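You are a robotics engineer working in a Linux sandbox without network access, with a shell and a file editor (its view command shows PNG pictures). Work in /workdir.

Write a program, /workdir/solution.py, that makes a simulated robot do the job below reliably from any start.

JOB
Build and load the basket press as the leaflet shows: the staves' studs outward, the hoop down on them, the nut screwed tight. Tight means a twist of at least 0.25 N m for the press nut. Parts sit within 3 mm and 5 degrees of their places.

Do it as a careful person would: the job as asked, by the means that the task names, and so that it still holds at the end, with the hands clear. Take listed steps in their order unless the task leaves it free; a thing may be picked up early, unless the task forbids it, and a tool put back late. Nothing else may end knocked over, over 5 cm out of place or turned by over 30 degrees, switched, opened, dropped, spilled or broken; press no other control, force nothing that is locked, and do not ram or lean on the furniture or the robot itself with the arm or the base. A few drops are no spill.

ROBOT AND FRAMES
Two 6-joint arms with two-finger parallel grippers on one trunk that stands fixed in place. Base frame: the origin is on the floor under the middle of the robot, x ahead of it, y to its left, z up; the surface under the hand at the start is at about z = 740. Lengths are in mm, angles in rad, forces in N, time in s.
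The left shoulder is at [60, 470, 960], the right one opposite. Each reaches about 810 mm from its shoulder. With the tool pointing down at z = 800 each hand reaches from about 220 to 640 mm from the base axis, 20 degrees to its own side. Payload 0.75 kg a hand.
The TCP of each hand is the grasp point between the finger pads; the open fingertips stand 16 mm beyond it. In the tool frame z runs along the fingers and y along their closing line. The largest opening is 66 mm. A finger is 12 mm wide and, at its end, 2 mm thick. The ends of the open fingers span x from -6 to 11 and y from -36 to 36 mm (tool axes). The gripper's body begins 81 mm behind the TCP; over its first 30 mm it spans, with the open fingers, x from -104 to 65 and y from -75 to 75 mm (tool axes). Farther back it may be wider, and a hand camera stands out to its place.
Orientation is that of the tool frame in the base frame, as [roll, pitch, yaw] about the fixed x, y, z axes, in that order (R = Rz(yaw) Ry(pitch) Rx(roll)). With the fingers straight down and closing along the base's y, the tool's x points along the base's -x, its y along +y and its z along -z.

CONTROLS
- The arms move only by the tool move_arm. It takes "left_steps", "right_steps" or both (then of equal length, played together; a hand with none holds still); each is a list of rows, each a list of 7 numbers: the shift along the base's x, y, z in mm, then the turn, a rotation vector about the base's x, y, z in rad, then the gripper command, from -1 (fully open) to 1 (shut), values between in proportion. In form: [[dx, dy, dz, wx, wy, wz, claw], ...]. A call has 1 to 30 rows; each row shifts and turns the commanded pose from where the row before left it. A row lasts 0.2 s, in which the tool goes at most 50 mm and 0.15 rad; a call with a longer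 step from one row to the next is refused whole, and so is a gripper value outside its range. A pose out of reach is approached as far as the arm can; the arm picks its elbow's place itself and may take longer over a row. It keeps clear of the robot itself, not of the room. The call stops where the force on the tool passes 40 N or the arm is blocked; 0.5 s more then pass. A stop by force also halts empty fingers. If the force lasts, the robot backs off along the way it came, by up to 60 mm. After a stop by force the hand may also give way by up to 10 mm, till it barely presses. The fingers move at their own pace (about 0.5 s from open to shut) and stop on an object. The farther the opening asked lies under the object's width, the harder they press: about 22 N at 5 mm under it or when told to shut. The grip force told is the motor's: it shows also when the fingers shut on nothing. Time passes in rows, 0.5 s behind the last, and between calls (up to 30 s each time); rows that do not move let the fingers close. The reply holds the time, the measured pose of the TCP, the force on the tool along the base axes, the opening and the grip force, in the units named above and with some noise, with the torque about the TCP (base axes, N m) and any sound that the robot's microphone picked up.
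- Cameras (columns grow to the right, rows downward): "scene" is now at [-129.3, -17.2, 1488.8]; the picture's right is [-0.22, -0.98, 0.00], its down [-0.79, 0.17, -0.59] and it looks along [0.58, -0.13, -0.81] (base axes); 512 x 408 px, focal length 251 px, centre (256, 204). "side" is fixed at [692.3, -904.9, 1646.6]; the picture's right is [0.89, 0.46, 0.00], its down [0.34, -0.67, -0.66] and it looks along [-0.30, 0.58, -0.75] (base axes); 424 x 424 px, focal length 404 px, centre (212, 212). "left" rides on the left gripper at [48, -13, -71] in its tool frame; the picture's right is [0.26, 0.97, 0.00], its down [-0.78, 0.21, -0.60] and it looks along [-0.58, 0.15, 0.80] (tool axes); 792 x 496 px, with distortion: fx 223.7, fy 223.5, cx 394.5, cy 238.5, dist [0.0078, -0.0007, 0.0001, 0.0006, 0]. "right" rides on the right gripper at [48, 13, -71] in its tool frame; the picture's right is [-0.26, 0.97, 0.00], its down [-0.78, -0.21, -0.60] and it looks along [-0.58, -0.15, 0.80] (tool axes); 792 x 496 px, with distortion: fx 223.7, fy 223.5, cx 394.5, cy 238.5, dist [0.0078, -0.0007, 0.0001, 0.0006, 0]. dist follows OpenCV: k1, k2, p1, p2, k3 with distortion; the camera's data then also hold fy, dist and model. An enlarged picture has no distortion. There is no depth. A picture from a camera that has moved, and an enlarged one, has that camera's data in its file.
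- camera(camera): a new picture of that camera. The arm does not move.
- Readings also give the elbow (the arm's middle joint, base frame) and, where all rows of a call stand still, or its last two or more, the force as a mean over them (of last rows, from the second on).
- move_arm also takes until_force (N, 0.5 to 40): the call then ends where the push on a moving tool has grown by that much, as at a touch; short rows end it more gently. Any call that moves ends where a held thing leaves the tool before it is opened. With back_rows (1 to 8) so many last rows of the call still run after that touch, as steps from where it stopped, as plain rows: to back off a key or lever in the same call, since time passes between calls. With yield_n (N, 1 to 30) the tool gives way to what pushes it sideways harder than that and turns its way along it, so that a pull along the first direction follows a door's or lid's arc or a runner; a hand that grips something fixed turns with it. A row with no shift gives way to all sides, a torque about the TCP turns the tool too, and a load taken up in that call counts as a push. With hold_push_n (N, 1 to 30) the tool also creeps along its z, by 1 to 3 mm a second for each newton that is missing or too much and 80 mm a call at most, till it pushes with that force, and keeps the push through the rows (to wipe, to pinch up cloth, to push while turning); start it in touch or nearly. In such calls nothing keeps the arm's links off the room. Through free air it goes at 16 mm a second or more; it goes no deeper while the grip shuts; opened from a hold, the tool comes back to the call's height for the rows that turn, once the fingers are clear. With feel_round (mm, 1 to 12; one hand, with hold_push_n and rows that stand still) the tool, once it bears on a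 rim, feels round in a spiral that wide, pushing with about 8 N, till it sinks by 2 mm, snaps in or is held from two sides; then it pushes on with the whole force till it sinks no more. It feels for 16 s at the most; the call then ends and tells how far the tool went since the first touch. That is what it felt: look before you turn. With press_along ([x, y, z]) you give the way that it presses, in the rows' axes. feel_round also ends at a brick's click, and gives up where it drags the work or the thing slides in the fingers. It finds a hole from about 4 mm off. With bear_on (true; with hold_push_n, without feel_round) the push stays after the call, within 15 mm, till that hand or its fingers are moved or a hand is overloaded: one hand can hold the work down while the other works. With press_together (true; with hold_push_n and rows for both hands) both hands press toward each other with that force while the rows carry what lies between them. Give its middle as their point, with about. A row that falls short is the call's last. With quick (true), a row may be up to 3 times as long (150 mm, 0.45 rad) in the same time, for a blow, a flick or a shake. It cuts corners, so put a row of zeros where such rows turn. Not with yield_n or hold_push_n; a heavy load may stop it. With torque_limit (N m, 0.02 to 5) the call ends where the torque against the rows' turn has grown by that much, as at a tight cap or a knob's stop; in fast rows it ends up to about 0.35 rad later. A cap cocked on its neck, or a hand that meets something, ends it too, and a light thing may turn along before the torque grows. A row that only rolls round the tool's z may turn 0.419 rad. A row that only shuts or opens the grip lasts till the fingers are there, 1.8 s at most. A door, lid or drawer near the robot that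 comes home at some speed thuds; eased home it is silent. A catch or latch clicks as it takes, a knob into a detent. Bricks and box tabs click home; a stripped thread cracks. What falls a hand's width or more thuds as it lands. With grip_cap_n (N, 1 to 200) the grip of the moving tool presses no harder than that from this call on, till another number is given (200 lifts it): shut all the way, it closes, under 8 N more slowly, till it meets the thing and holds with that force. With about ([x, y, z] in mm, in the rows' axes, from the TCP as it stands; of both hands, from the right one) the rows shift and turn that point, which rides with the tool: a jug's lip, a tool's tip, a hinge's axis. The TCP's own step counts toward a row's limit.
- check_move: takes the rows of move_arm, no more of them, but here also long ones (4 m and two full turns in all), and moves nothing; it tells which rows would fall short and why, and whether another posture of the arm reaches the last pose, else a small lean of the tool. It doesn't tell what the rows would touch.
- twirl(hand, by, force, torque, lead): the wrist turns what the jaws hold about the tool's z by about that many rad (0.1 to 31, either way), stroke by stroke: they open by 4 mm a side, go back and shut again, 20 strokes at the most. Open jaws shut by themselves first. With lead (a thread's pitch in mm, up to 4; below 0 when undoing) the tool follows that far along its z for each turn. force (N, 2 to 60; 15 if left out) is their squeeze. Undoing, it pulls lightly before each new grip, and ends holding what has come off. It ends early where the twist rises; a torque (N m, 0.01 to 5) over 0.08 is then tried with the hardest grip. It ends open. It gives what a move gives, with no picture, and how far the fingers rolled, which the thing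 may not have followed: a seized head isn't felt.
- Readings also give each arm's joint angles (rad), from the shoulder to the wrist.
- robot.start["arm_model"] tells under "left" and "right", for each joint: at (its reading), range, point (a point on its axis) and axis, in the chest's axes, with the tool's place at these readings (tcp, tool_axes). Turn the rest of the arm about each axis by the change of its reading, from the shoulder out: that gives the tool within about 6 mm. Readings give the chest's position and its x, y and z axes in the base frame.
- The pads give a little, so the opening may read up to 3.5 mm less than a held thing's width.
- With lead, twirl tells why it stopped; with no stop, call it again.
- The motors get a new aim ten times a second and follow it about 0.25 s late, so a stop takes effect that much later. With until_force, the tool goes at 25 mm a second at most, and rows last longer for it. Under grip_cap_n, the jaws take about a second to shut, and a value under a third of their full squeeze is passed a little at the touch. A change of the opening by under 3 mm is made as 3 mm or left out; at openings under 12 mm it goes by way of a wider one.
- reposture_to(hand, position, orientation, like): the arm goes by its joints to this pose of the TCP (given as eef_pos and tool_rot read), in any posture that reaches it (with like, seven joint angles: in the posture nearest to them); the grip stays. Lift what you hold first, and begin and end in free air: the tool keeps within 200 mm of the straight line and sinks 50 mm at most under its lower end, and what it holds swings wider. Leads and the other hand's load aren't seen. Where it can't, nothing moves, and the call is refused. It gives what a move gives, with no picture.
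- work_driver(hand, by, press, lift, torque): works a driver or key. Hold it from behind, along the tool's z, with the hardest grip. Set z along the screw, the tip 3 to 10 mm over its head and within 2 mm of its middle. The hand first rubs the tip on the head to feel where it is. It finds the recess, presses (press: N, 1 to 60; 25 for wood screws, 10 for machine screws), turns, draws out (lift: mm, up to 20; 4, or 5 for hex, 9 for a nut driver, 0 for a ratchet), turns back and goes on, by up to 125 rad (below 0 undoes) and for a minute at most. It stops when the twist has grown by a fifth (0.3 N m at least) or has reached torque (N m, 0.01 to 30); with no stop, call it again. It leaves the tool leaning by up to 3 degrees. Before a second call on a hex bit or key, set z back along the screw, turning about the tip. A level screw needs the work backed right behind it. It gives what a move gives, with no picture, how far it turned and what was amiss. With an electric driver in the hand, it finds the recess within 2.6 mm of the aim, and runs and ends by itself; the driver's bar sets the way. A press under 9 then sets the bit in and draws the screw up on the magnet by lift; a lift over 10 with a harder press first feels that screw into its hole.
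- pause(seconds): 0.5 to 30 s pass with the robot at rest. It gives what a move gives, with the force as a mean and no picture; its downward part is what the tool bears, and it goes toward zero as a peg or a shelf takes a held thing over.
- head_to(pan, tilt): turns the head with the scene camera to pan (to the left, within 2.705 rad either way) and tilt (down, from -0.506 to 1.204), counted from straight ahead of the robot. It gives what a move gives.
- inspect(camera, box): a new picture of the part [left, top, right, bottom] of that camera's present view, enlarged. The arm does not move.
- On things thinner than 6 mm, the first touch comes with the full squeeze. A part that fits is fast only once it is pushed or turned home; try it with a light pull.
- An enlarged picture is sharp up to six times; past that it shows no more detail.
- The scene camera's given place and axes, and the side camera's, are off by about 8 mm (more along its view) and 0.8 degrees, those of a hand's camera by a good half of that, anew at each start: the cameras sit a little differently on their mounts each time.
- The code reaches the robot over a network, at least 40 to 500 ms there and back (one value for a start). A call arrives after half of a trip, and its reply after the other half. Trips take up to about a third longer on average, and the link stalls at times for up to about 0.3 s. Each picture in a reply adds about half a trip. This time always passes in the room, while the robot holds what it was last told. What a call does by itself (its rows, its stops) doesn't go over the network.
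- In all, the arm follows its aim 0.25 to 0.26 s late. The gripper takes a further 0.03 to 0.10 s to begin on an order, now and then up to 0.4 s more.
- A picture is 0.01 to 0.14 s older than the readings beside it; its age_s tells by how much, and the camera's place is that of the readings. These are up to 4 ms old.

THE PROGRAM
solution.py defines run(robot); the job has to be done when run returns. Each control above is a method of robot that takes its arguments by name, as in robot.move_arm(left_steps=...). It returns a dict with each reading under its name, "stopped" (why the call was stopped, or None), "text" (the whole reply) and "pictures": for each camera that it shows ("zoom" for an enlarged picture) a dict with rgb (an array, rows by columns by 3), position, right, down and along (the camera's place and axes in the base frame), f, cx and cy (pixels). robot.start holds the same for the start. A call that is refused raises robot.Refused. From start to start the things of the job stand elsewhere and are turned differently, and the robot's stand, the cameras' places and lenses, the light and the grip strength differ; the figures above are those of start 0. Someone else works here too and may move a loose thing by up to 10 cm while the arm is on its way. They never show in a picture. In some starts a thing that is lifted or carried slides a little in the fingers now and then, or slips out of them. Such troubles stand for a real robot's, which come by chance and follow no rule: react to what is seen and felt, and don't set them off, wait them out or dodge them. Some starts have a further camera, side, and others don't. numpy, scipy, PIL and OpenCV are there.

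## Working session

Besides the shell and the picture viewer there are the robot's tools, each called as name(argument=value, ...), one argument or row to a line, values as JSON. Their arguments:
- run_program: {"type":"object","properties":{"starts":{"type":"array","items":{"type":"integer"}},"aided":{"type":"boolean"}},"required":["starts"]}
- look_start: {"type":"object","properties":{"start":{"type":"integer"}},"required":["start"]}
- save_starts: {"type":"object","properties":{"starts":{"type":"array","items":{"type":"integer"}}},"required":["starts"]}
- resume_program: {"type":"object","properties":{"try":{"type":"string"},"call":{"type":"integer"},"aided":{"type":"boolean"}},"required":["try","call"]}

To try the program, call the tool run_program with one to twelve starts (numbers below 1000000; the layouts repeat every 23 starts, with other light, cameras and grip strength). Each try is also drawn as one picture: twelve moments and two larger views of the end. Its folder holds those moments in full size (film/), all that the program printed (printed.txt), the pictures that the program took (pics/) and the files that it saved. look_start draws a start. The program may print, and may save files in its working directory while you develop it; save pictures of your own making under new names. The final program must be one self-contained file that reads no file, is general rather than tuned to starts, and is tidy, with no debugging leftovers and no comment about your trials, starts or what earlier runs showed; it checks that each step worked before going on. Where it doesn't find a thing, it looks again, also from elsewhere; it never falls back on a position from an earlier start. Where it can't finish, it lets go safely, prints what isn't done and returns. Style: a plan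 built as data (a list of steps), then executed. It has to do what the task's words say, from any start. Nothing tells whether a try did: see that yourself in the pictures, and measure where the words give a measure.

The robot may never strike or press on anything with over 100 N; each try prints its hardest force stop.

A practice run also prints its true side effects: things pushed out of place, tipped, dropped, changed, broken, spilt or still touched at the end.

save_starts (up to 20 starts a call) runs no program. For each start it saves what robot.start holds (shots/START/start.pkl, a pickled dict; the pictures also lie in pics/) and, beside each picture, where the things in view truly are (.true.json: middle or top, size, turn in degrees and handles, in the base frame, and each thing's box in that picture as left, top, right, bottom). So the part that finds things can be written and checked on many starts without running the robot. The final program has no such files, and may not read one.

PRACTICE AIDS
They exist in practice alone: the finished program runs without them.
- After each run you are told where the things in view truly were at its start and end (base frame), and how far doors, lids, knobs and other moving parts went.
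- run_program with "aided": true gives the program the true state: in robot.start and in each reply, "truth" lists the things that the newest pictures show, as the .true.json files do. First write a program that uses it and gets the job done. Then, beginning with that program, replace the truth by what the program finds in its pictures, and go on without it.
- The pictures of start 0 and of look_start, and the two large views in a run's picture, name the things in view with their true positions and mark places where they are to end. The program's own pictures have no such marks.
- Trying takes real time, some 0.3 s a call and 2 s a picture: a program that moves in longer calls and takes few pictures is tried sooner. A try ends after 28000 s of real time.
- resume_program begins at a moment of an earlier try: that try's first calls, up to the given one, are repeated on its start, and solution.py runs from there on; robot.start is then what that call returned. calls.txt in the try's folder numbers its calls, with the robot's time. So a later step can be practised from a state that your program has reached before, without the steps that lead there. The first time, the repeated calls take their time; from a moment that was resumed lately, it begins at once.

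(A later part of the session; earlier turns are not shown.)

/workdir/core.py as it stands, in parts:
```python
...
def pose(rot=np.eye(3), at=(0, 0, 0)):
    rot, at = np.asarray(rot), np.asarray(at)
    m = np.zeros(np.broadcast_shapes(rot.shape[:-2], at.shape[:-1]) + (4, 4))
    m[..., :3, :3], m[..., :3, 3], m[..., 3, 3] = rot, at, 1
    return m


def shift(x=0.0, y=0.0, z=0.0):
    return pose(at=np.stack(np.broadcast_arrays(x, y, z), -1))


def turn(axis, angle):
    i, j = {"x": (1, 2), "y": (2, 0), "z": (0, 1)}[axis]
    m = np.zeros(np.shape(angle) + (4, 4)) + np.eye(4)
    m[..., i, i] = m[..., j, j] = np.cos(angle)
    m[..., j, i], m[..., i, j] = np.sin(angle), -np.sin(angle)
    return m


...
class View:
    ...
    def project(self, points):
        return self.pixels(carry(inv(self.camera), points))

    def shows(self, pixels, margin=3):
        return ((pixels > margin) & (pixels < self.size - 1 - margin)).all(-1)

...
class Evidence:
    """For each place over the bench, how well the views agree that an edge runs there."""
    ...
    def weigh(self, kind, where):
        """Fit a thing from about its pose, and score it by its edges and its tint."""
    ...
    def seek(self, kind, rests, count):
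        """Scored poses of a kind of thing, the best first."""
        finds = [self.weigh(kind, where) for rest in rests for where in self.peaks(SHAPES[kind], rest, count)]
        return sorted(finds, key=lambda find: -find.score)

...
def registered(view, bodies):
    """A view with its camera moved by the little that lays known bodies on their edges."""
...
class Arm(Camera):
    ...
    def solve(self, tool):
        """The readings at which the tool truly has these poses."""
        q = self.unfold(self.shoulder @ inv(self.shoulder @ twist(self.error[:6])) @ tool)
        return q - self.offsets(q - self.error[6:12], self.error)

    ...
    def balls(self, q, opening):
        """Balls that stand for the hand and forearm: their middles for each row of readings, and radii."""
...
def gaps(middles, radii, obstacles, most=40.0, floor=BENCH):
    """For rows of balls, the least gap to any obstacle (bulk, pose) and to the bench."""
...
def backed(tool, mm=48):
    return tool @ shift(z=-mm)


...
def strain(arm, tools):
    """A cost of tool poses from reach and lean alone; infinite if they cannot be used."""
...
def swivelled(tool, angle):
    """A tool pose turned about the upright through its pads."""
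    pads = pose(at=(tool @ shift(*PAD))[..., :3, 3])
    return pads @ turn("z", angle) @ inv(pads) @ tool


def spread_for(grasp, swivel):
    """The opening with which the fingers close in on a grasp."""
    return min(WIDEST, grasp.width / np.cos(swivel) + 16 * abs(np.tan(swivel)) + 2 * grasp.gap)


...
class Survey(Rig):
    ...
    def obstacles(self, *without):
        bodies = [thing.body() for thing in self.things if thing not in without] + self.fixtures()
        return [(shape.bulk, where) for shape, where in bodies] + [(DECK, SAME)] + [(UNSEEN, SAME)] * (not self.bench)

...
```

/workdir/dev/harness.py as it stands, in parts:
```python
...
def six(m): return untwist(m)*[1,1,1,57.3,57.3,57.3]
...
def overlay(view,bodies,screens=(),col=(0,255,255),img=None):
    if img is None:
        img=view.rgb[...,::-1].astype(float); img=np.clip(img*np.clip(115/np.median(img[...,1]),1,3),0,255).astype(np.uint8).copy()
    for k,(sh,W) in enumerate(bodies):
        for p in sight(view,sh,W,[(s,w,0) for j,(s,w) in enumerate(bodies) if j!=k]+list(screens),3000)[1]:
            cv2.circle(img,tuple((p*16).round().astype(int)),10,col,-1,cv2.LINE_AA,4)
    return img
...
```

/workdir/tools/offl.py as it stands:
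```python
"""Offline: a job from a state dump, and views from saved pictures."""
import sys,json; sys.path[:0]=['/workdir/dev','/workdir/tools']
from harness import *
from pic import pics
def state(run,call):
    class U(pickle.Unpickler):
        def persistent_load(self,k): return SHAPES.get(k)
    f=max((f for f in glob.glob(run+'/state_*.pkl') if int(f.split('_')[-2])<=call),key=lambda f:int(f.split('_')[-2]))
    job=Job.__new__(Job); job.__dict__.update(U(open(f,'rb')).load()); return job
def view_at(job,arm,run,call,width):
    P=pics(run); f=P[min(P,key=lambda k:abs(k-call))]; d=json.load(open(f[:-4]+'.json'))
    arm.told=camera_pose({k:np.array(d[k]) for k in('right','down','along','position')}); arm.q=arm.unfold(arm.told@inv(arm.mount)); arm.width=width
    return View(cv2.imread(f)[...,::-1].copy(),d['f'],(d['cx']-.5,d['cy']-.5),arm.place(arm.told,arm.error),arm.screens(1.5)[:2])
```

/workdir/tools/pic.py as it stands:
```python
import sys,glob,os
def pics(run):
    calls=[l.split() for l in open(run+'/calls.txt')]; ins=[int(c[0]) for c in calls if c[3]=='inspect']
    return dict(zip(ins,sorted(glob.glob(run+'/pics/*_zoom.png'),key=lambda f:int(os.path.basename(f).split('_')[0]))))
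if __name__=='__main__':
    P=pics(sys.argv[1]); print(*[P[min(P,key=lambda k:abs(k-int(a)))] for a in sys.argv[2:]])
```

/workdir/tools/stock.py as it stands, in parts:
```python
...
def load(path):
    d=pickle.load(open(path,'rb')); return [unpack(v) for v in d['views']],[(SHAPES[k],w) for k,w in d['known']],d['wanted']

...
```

View /tmp/m.png

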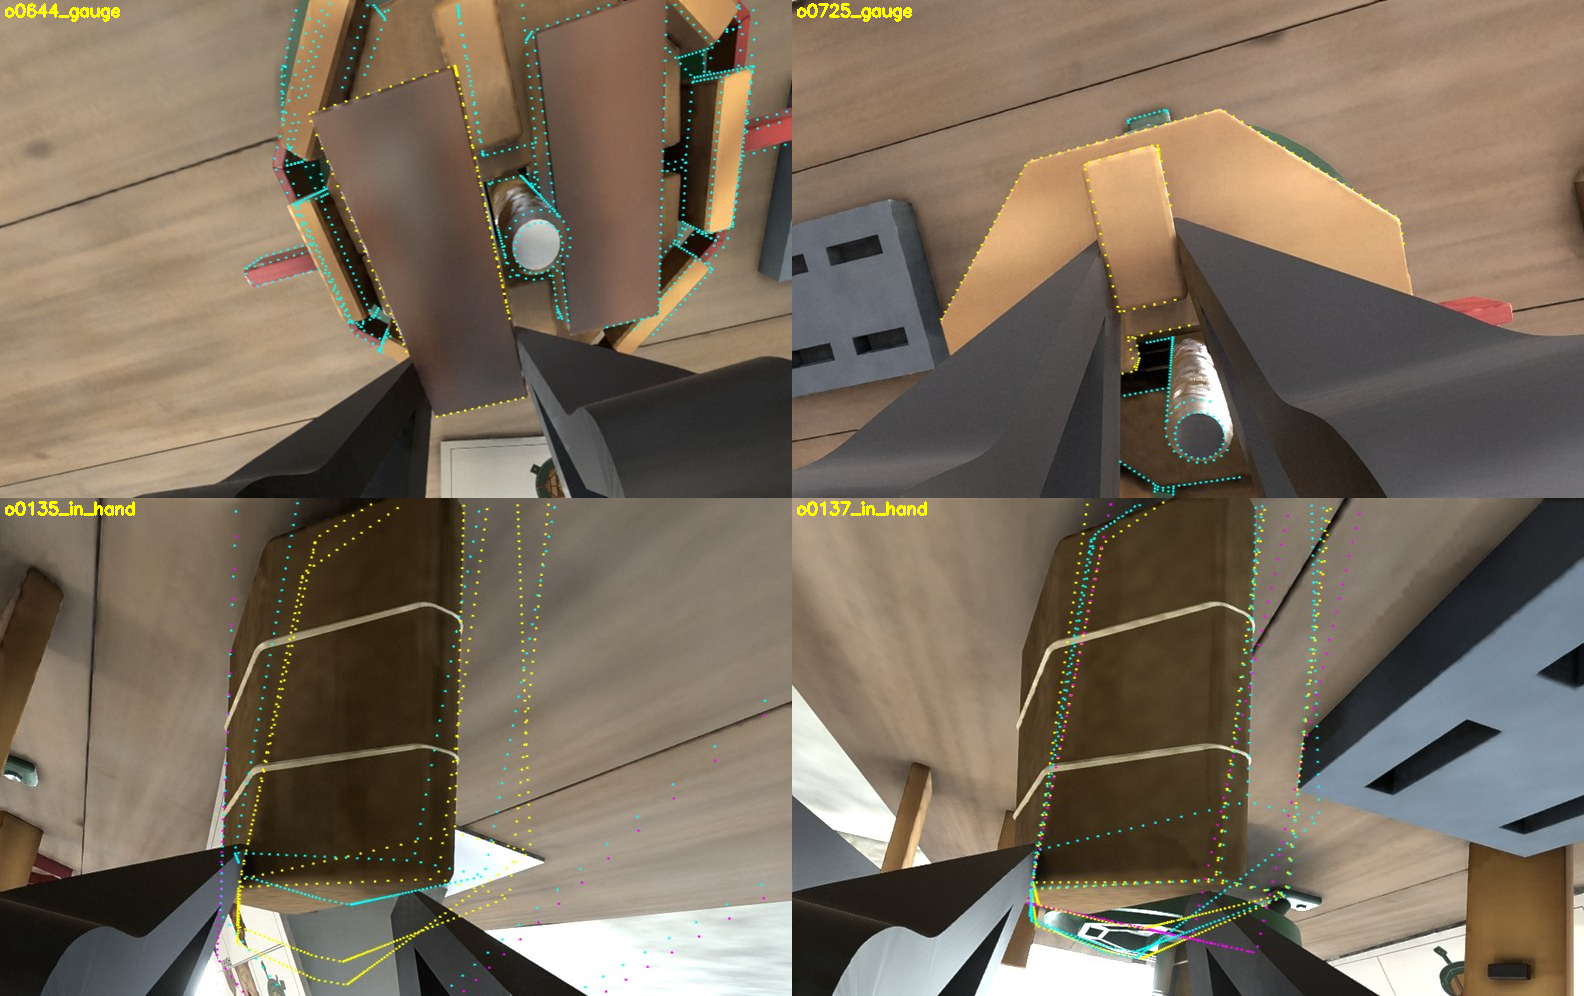

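```bash
cd /workdir; cat > /tmp/t.py <<'E'
import sys; sys.path[:0]=['/workdir/tools']
from offl import *
job=state('runs/027_start81',516)
t=[t for t in job.things if t.kind=='hoop'][0]; print(six(t.where))
obs=job.obstacles(t); G=KINDS['hoop'].grasps; arm=job.right
tools=swivelled(t.where@np.array([g.pose for g in G])[:,None],SWIVELS)
c=strain(arm,tools); print(np.isfinite(c).sum())
for k,j in np.argwhere(np.isfinite(c)):
    if j<3:
        mid,rad=arm.balls(arm.solve(backed(tools[k,j],np.array([0,12,28,48]))),spread_for(G[k],SWIVELS[j]))
        print('  ',k,G[k].width,(G[k].pose@shift(*PAD))[:3,3].round(),'sw %.2f lean %.0f c %.2f'%(SWIVELS[j],np.degrees(np.arccos(-tools[k,j][2,2])),c[k,j]),'floor %.1f'%((mid[...,2]-1.25*rad).min()-BENCH),'gap %.1f'%gaps(mid,rad,obs,40.,floor=0).min(),arm.solve(tools[k,j]))
E
python3 /tmp/t.py | head -40; cat tools/stock.py
```

```text
[ 707.97 -374.69  736.46    0.22    0.18  -59.24]
201
   2 6 [-77.   0.  10.] sw 0.22 lean 45 c 1.05 floor -2.9 gap 16.1 [ 0.48  1.18  0.81 -0.84  1.09  1.69]
   3 6 [-77.   0.  10.] sw 0.22 lean 30 c 0.88 floor -2.8 gap 40.0 [ 0.41  1.18  0.68 -0.51  1.14  1.41]
   18 6 [-77.   0.  10.] sw 0.22 lean 30 c 0.85 floor -2.0 gap 27.7 [ 0.42  1.18  0.71 -0.51  1.13 -1.71]
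   19 6 [-77.   0.  10.] sw 0.22 lean 45 c 1.07 floor -4.2 gap 6.8 [ 0.49  1.18  0.82 -0.84  1.08 -1.43]
   95 3 [-46.  46.  10.] sw 0.00 lean 30 c 0.93 floor -2.1 gap 28.2 [ 0.32  1.2   0.67 -0.33  0.85 -2.4 ]
   95 3 [-46.  46.  10.] sw 0.22 lean 30 c 0.69 floor -2.1 gap 23.1 [ 0.28  1.14  0.79 -0.2   0.72 -2.71]
   96 3 [-46.  46.  10.] sw 0.00 lean 45 c 0.73 floor -4.6 gap 11.1 [ 0.36  1.1   1.01 -0.87  0.53 -1.86]
   96 3 [-46.  46.  10.] sw -0.22 lean 45 c 1.13 floor -4.6 gap 38.8 [ 0.4   1.2   0.79 -0.83  0.79 -1.75]
   96 3 [-46.  46.  10.] sw 0.22 lean 45 c 0.80 floor -4.6 gap -1.5 [ 0.31  1.04  1.12 -0.79  0.32 -2.11]
   97 3 [-46.  46.  10.] sw 0.00 lean 60 c 1.08 floor -44.2 gap -1.2 [ 0.4   1.11  1.15 -1.65  0.55 -1.09]
   98 3 [-46.  46.  10.] sw 0.00 lean 75 c 1.82 floor -82.9 gap -18.0 [ 0.42  1.2   1.17 -2.08  0.77 -0.67]
   99 3 [-46.  46.  10.] sw 0.00 lean 75 c 1.75 floor -39.3 gap -11.5 [ 0.42  1.19  1.17 -2.07  0.76  2.46]
   100 3 [-46.  46.  10.] sw 0.00 lean 60 c 1.05 floor -16.2 gap 30.5 [ 0.39  1.1   1.14 -1.62  0.54  2.02]
   100 3 [-46.  46.  10.] sw -0.22 lean 60 c 1.45 floor -16.2 gap 22.5 [ 0.44  1.2   0.91 -1.32  0.78  1.84]
   101 3 [-46.  46.  10.] sw 0.00 lean 45 c 0.75 floor -3.0 gap 40.0 [ 0.35  1.1   0.97 -0.84  0.55  1.24]
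   101 3 [-46.  46.  10.] sw -0.22 lean 45 c 1.16 floor -3.0 gap 36.7 [ 0.4   1.2   0.76 -0.81  0.8   1.35]
   101 3 [-46.  46.  10.] sw 0.22 lean 45 c 0.75 floor -3.0 gap 40.0 [ 0.3   1.05  1.09 -0.73  0.33  0.96]
   102 3 [-46.  46.  10.] sw 0.22 lean 30 c 0.81 floor -2.9 gap 40.0 [ 0.28  1.17  0.72 -0.18  0.76  0.42]
   115 3 [-46. -46.  10.] sw 0.00 lean 0 c 0.69 floor -1.0 gap 40.0 [0.18 1.18 0.61 0.04 1.35 1.99]
   115 3 [-46. -46.  10.] sw -0.22 lean 0 c 0.66 floor -1.0 gap 40.0 [0.18 1.17 0.62 0.04 1.34 2.22]
   115 3 [-46. -46.  10.] sw 0.22 lean 0 c 0.73 floor -1.0 gap 40.0 [0.18 1.19 0.59 0.04 1.36 1.77]
   116 3 [-46. -46.  10.] sw 0.00 lean 15 c 0.30 floor -1.9 gap 40.0 [0.09 1.07 0.86 0.31 1.14 1.8 ]
   116 3 [-46. -46.  10.] sw -0.22 lean 15 c 0.08 floor -1.9 gap 40.0 [0.11 1.01 0.97 0.29 1.02 2.02]
   116 3 [-46. -46.  10.] sw 0.22 lean 15 c 0.58 floor -1.9 gap 40.0 [0.09 1.14 0.72 0.31 1.26 1.6 ]
   117 3 [-46. -46.  10.] sw 0.00 lean 30 c 0.33 floor -2.2 gap 40.0 [0.01 1.04 0.99 0.63 1.04 1.53]
   117 3 [-46. -46.  10.] sw -0.22 lean 30 c 0.17 floor -2.2 gap 35.6 [0.03 0.96 1.16 0.66 0.85 1.68]
   117 3 [-46. -46.  10.] sw 0.22 lean 30 c 0.78 floor -2.2 gap 40.0 [0.   1.16 0.75 0.59 1.26 1.41]
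   118 3 [-46. -46.  10.] sw 0.00 lean 45 c 0.68 floor -5.7 gap 24.4 [-0.06  1.08  1.04  0.95  1.07  1.26]
   118 3 [-46. -46.  10.] sw -0.22 lean 45 c 0.37 floor -5.7 gap 10.2 [-0.05  0.98  1.27  1.09  0.84  1.27]
   119 3 [-46. -46.  10.] sw 0.00 lean 60 c 1.33 floor -45.3 gap 9.0 [-0.12  1.17  1.02  1.23  1.18  1.05]
   119 3 [-46. -46.  10.] sw -0.22 lean 60 c 0.85 floor -45.3 gap -14.2 [-0.1   1.05  1.3   1.44  0.96  0.94]
   120 3 [-46. -46.  10.] sw -0.22 lean 75 c 1.70 floor -84.0 gap -13.5 [-0.14  1.17  1.25  1.68  1.16  0.74]
   121 3 [-46. -46.  10.] sw -0.22 lean 75 c 1.62 floor -40.0 gap -7.1 [-0.14  1.15  1.26  1.68  1.16 -2.39]
   122 3 [-46. -46.  10.] sw 0.00 lean 60 c 1.26 floor -16.9 gap 40.0 [-0.11  1.16  1.03  1.23  1.18 -2.08]
   122 3 [-46. -46.  10.] sw -0.22 lean 60 c 0.79 floor -16.9 gap 36.6 [-0.1   1.04  1.3   1.43  0.96 -2.19]
   123 3 [-46. -46.  10.] sw 0.00 lean 45 c 0.65 floor -3.1 gap 40.0 [-0.05  1.07  1.04  0.95  1.07 -1.86]
   123 3 [-46. -46.  10.] sw -0.22 lean 45 c 0.37 floor -3.1 gap 40.0 [-0.04  0.97  1.26  1.08  0.84 -1.85]
   124 3 [-46. -46.  10.] sw 0.00 lean 30 c 0.32 floor -3.0 gap 40.0 [ 0.02  1.04  0.98  0.62  1.05 -1.59]
import sys; sys.path.insert(0,'/workdir/dev')
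import harness; from harness import *
def unpack(d): return View(cv2.imdecode(d['png'],1),d['f'],d['centre'],d['camera'],d['screens'])
def load(path):
    d=pickle.load(open(path,'rb')); return [unpack(v) for v in d['views']],[(SHAPES[k],w) for k,w in d['known']],d['wanted']

def odd(things,lay):
    T=truth_things(lay); o=[]
    for t in things:
        u=min(T,key=lambda u:length(u.frame()[:3,3]-t.frame()[:3,3])); e=six(inv(u.where)@t.where); sym=t.kind in('hoop','block','nut')
        if u.kind!=t.kind or length(e[:3])>12 or min(abs(e[5]),abs(abs(e[5])-180) if sym else 999)>4: o.append('%s%s~%s%s'%(t.kind,t.where[:3,3].round(),u.kind,e.round()))
    return o
if __name__=='__main__':
    for path in sys.argv[1:]:
        V,K,W=load(path); t0=time.time(); things,missing=inventory(V,K,W,K[0][1][1,3])
        print(path,len(V),missing,*odd(things,int(path.split('start')[1].split('/')[0])%23),'%.0fs'%(time.time()-t0),flush=True)
        cv2.imwrite('/tmp/stock.jpg',overlay(V[0],K+[t.body() for t in things]))
    import resource; print('MB',resource.getrusage(resource.RUSAGE_SELF).ru_maxrss//1024)Exception ignored on flushing sys.stdout:
BrokenPipeError: [Errno 32] Broken pipe
```

```bash
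cd /workdir; cat > /tmp/t.py <<'E'
import sys; sys.path[:0]=['/workdir/tools']
from stock import *
for n in (1,2,5):
    V,K,W=load('runs/027_start72/stock%d.pkl'%n)
    V=[registered(v,K) for v in V]
    ev=Evidence(V,K,K[0][1][1,3])
    print(n,[(round(f.score,2),f.where[:3,3].round()) for f in ev.seek('block',[SAME],5)])
    W=shift(393,-722,740)@turn('z',np.radians(83))
    f=ev.weigh('block',W); print(round(f.score,2),six(f.where))
    ims=[]
    for v in V:
        p=v.project(W[:3,3])
        if v.shows(p,20):
            im=overlay(v,[(SHAPES['block'],f.where)],ev.screens); p=p.astype(int); im=cv2.copyMakeBorder(im,80,80,80,80,0)[p[1]:p[1]+160,p[0]:p[0]+160]; ims.append(cv2.resize(im,None,fx=2,fy=2))
    cv2.imwrite('/tmp/b%d.png'%n,np.hstack(ims+[ims[0]*0]*(5-len(ims)))[:,:1600])
cv2.imwrite('/tmp/m.png',np.vstack([cv2.imread('/tmp/b%d.png'%n) for n in (1,2,5)]))
E
python3 /tmp/t.py
```

```text
1 [(np.float64(0.52), array([ 394., -723.,  739.])), (np.float64(0.47), array([ 503., -725.,  742.])), (np.float64(0.0), array([552., 129., 740.])), (np.float64(0.0), array([490., 106., 740.])), (np.float64(0.0), array([512., 129., 740.]))]
0.52 [ 394.46 -722.76  739.59   -0.02    0.06   83.42]
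2 [(np.float64(0.07), array([452., 104., 742.])), (np.float64(0.0), array([551., -76., 738.])), (np.float64(0.0), array([490., 106., 740.])), (np.float64(0.0), array([510., -76., 738.])), (np.float64(0.0), array([512., 129., 740.]))]
0.7 [ 392.76 -722.68  739.75   -0.02    0.03   83.99]
5 [(np.float64(0.5), array([ 392., -722.,  742.])), (np.float64(0.0), array([552., 129., 740.])), (np.float64(0.0), array([512., 129., 740.])), (np.float64(0.0), array([575., 106., 740.])), (np.float64(0.0), array([490., 106., 740.]))]
0.5 [ 392.37 -722.16  741.63   -0.03    0.05   83.73]
```

View /tmp/m.png

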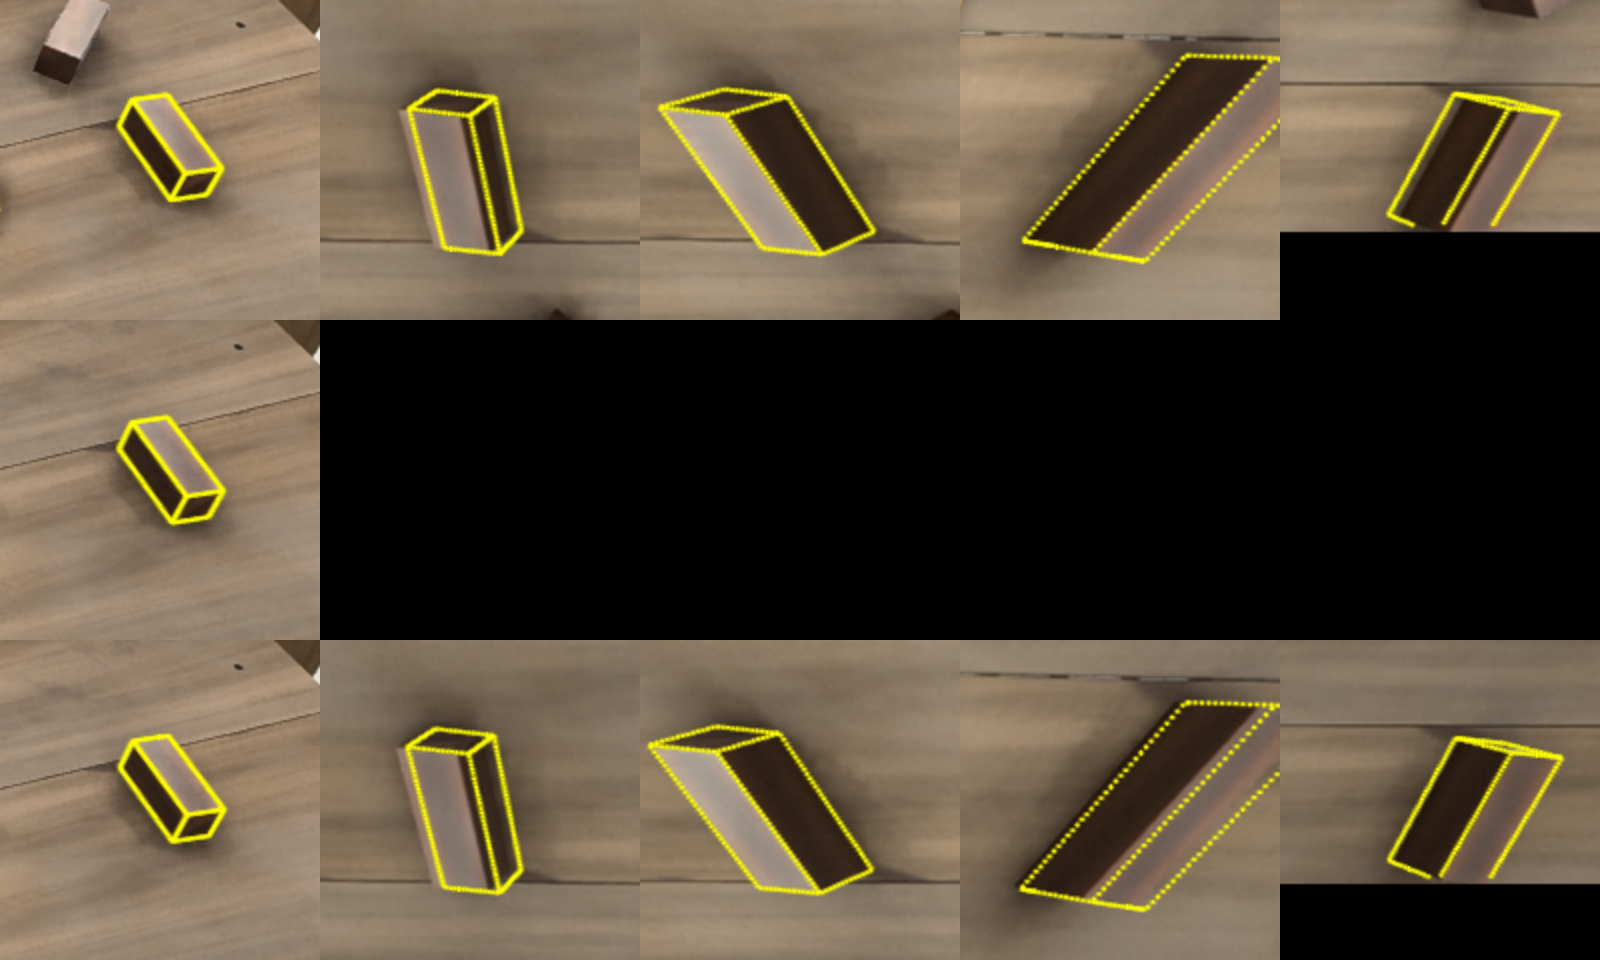

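```bash
cd /workdir; n=$(grep -n "stave does not go" runs/027_start83/log.txt | cut -d: -f1); m=$(head -$n runs/027_start83/log.txt | grep -n "^==" | tail -1 | cut -d: -f1); sed -n "${m},${n}p" runs/027_start83/log.txt | grep -v gauge | cut -c1-150 | head -24; sed -n "${m},${n}p" runs/027_start83/log.txt | grep gauge | head -5 | cut -c1-130;  tail -n +$n runs/027_start83/log.txt | grep -v gauge | head -12 | cut -c1-150
```

```text
== 419 stave 1 right from [560.  -4. 740.] to [ 393. -110.  790.] more 0 cost 1.6 w 10 pad [ 0.  0. 92.] lean 30 swivel 0.00 0.4s
   421 locate 0.70/245 [-0.1  0.1  0.3  0.4 -0.3  0.4]
      grip 425 w 8.7 F [-0.4 -0.8  1.2]
   427 in_hand 0.70/212 [-0.6 -0.2  1.  -0.7  0.3 -0.1]
      off [-5.2 19.6 36.3 -0.   0.6 -0.5] held [-3.4  0.7  0.7  0.4  1.1 -0.6] w 8.7 F [0.  1.2 0.7]
      settle False 5 [ 1.8 -0.4  0.8  0.1  0.3  0. ]
      off [ 0.7 -1.4 16.6 -0.8  0.7 -0.1] held [-5.9 -0.1  1.2 -0.1  2.6 -0.6] w 8.7 F [-1.6 -2.9  9.8]
      off [ 0.1 -1.4 23.1 -0.7  0.9 -0.1] held [-6.  -0.   1.2 -0.1  2.6 -0.6] w 8.7 F [ 0.4  0.9 -2.3]
      settle False 5 [-1.7 -0.7 -1.2  0.1  0.  -0.1]
      off [ 5.2 -0.3 16.  -0.2 -1.1  0.1] held [-5.9 -0.1  1.2 -0.2  2.6 -0.6] w 8.7 F [-2.4 -2.  10.9]
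      off [ 5.7  0.3 23.3 -0.2 -1.   0. ] held [-5.4 -0.5  1.2 -0.2  2.4 -0.4] w 8.7 F [ 0.3 -0.6 -3.2]
      settle False 5 [-0.7  0.1  0.1  0.  -0.2  0.1]
      off [ 4.9  0.4 16.   0.  -1.2  0.1] held [-5.3 -0.4  0.9 -0.2  2.5 -0.5] w 8.7 F [-1.7 -1.1 10.1]
      off [ 5.4  0.2 23.1  0.  -1.2  0.2] held [-5.3  0.1  0.8 -0.2  2.4 -0.5] w 8.7 F [ 0.6  0.6 -2.6]
      off [ 3.7  0.4 16.1  0.  -0.9  0.3] held [-5.8 -0.4  0.7 -0.2  2.5 -0.5] w 8.7 F [-1.6 -0.9  7.8]
      off [ 4.6 -0.6 23.1 -0.1 -0.9  0. ] held [-5.9 -0.2  0.8 -0.1  2.7 -0.6] w 8.7 F [ 0.4  0.2 -2.8]
      off [ 3.4  1.2 16.   0.2 -0.9  0.2] held [-6.1 -0.1  0.8 -0.1  2.7 -0.5] w 8.7 F [-2.1 -2.6  9.6]
      off [ 2.9  1.1 23.8  0.3 -0.7  0.3] held [-6.1 -0.2  0.9 -0.2  2.6 -0.6] w 8.7 F [-0.4  1.1 -2.6]
      settle False 5 [ 0.7 -0.4  0.3  0.1  0.2  0.2]
      off [ 4.4  1.1 16.1 -0.1 -0.9  0.2] held [-5.8 -0.2  1.1 -0.1  2.7 -0.6] w 8.7 F [-1.4 -2.3 10.3]
      off [ 4.6  1.3 22.5 -0.1 -0.7  0.2] held [-5.9  0.   0.7 -0.2  2.7 -0.6] w 8.7 F [ 0.6  0.3 -1.6]
      off [ 3.2 -0.7 16.   0.  -0.8  0.1] held [-6.  -0.   1.1 -0.1  2.7 -0.5] w 8.7 F [-0.9 -1.6  7.9]
      off [ 2.9 -0.5 23.4  0.1 -0.7 -0.1] held [-5.8 -0.2  0.9 -0.1  2.5 -0.6] w 8.7 F [ 0.7  0.5 -2.1]
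      settle False 5 [-0.  -1.4  0.2  0.5  0.   0.3]
   429 gauge 0.66/218 [ 1.7 -0.  -2.3 -0.1  0.8  0.7] | 0.64/591 [ 0.1  0.1  0.3  0.   0.2 -0.4]
   436 gauge 0.78/221 [-0.1  0.  -0.4  0.4  1.5  0.4] | 0.65/349 [ 0.5  0.   0.4 -0.   0.1 -0.5]
   438 gauge 0.78/218 [ 0.1  0.2 -0.1  0.5 -0.   0.5] | 0.66/392 [ 0.1  0.2  0.4  0.   0.1 -0.5]
   445 gauge 0.78/220 [-0.1  0.1  0.   0.4 -0.   0.4] | 0.67/332 [ 0.3 -0.   0.4  0.   0.1 -0.5]
   447 gauge 0.79/223 [-0.2 -0.2  0.1  0.4 -0.1  0.3] | 0.68/390 [ 0.1  0.1  0.6  0.1  0.2 -0.5]
PRINT Trouble: the stave does not go into its place
    at insert < carry_out < fill < attempt
STOCK 4 8 views missing [] odd 16s
== 582 stave 1 left from [381. 328. 736.] to [360.  20. 740.] more 1 cost 2.5 w 10 pad [ 0.  0. 92.] lean 1 swivel 0.00 2.1s
   585 locate 0.75/189 [-2.5 -1.2  3.7 -0.4 -0.3 -0.7]
      grip 588 w 8.7 F [-1.1  0.1  1.5]
   590 in_hand 0.80/171 [ 0.2 -0.1 -0.6 -0.4  0.  -0.2]
   592 in_hand 0.77/171 [ 0.1 -0.3 -0.3 -0.3  0.  -0.2]
   599 locate 0.77/196 [ 1.   0.6 -0.3  0.  -0.1  0. ]
== 599 stave 1 right from [360.  20. 740.] to [ 393. -110.  790.] more 0 cost 0.7 w 10 pad [ 0.  0. 92.] lean 1 swivel 0.00 0.4s
   603 locate 0.74/194 [ 0.1 -0.3  0.8 -0.1  0.2  0. ]
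      grip 607 w 8.7 F [-1.7 -3.1  4.3]
```

```bash
cd /workdir; ls; wc -l src/*.py
```

```text
__pycache__
core.py
dev
pics
runs
shots
solution.py
src
start0
tools
v
  165 src/1_geo.py
  120 src/2_parts.py
  180 src/3_views.py
  182 src/4_find.py
  250 src/5_arms.py
  118 src/6_rig.py
  227 src/7_plan.py
  137 src/8_survey.py
  349 src/9_job.py
 1728 total
```

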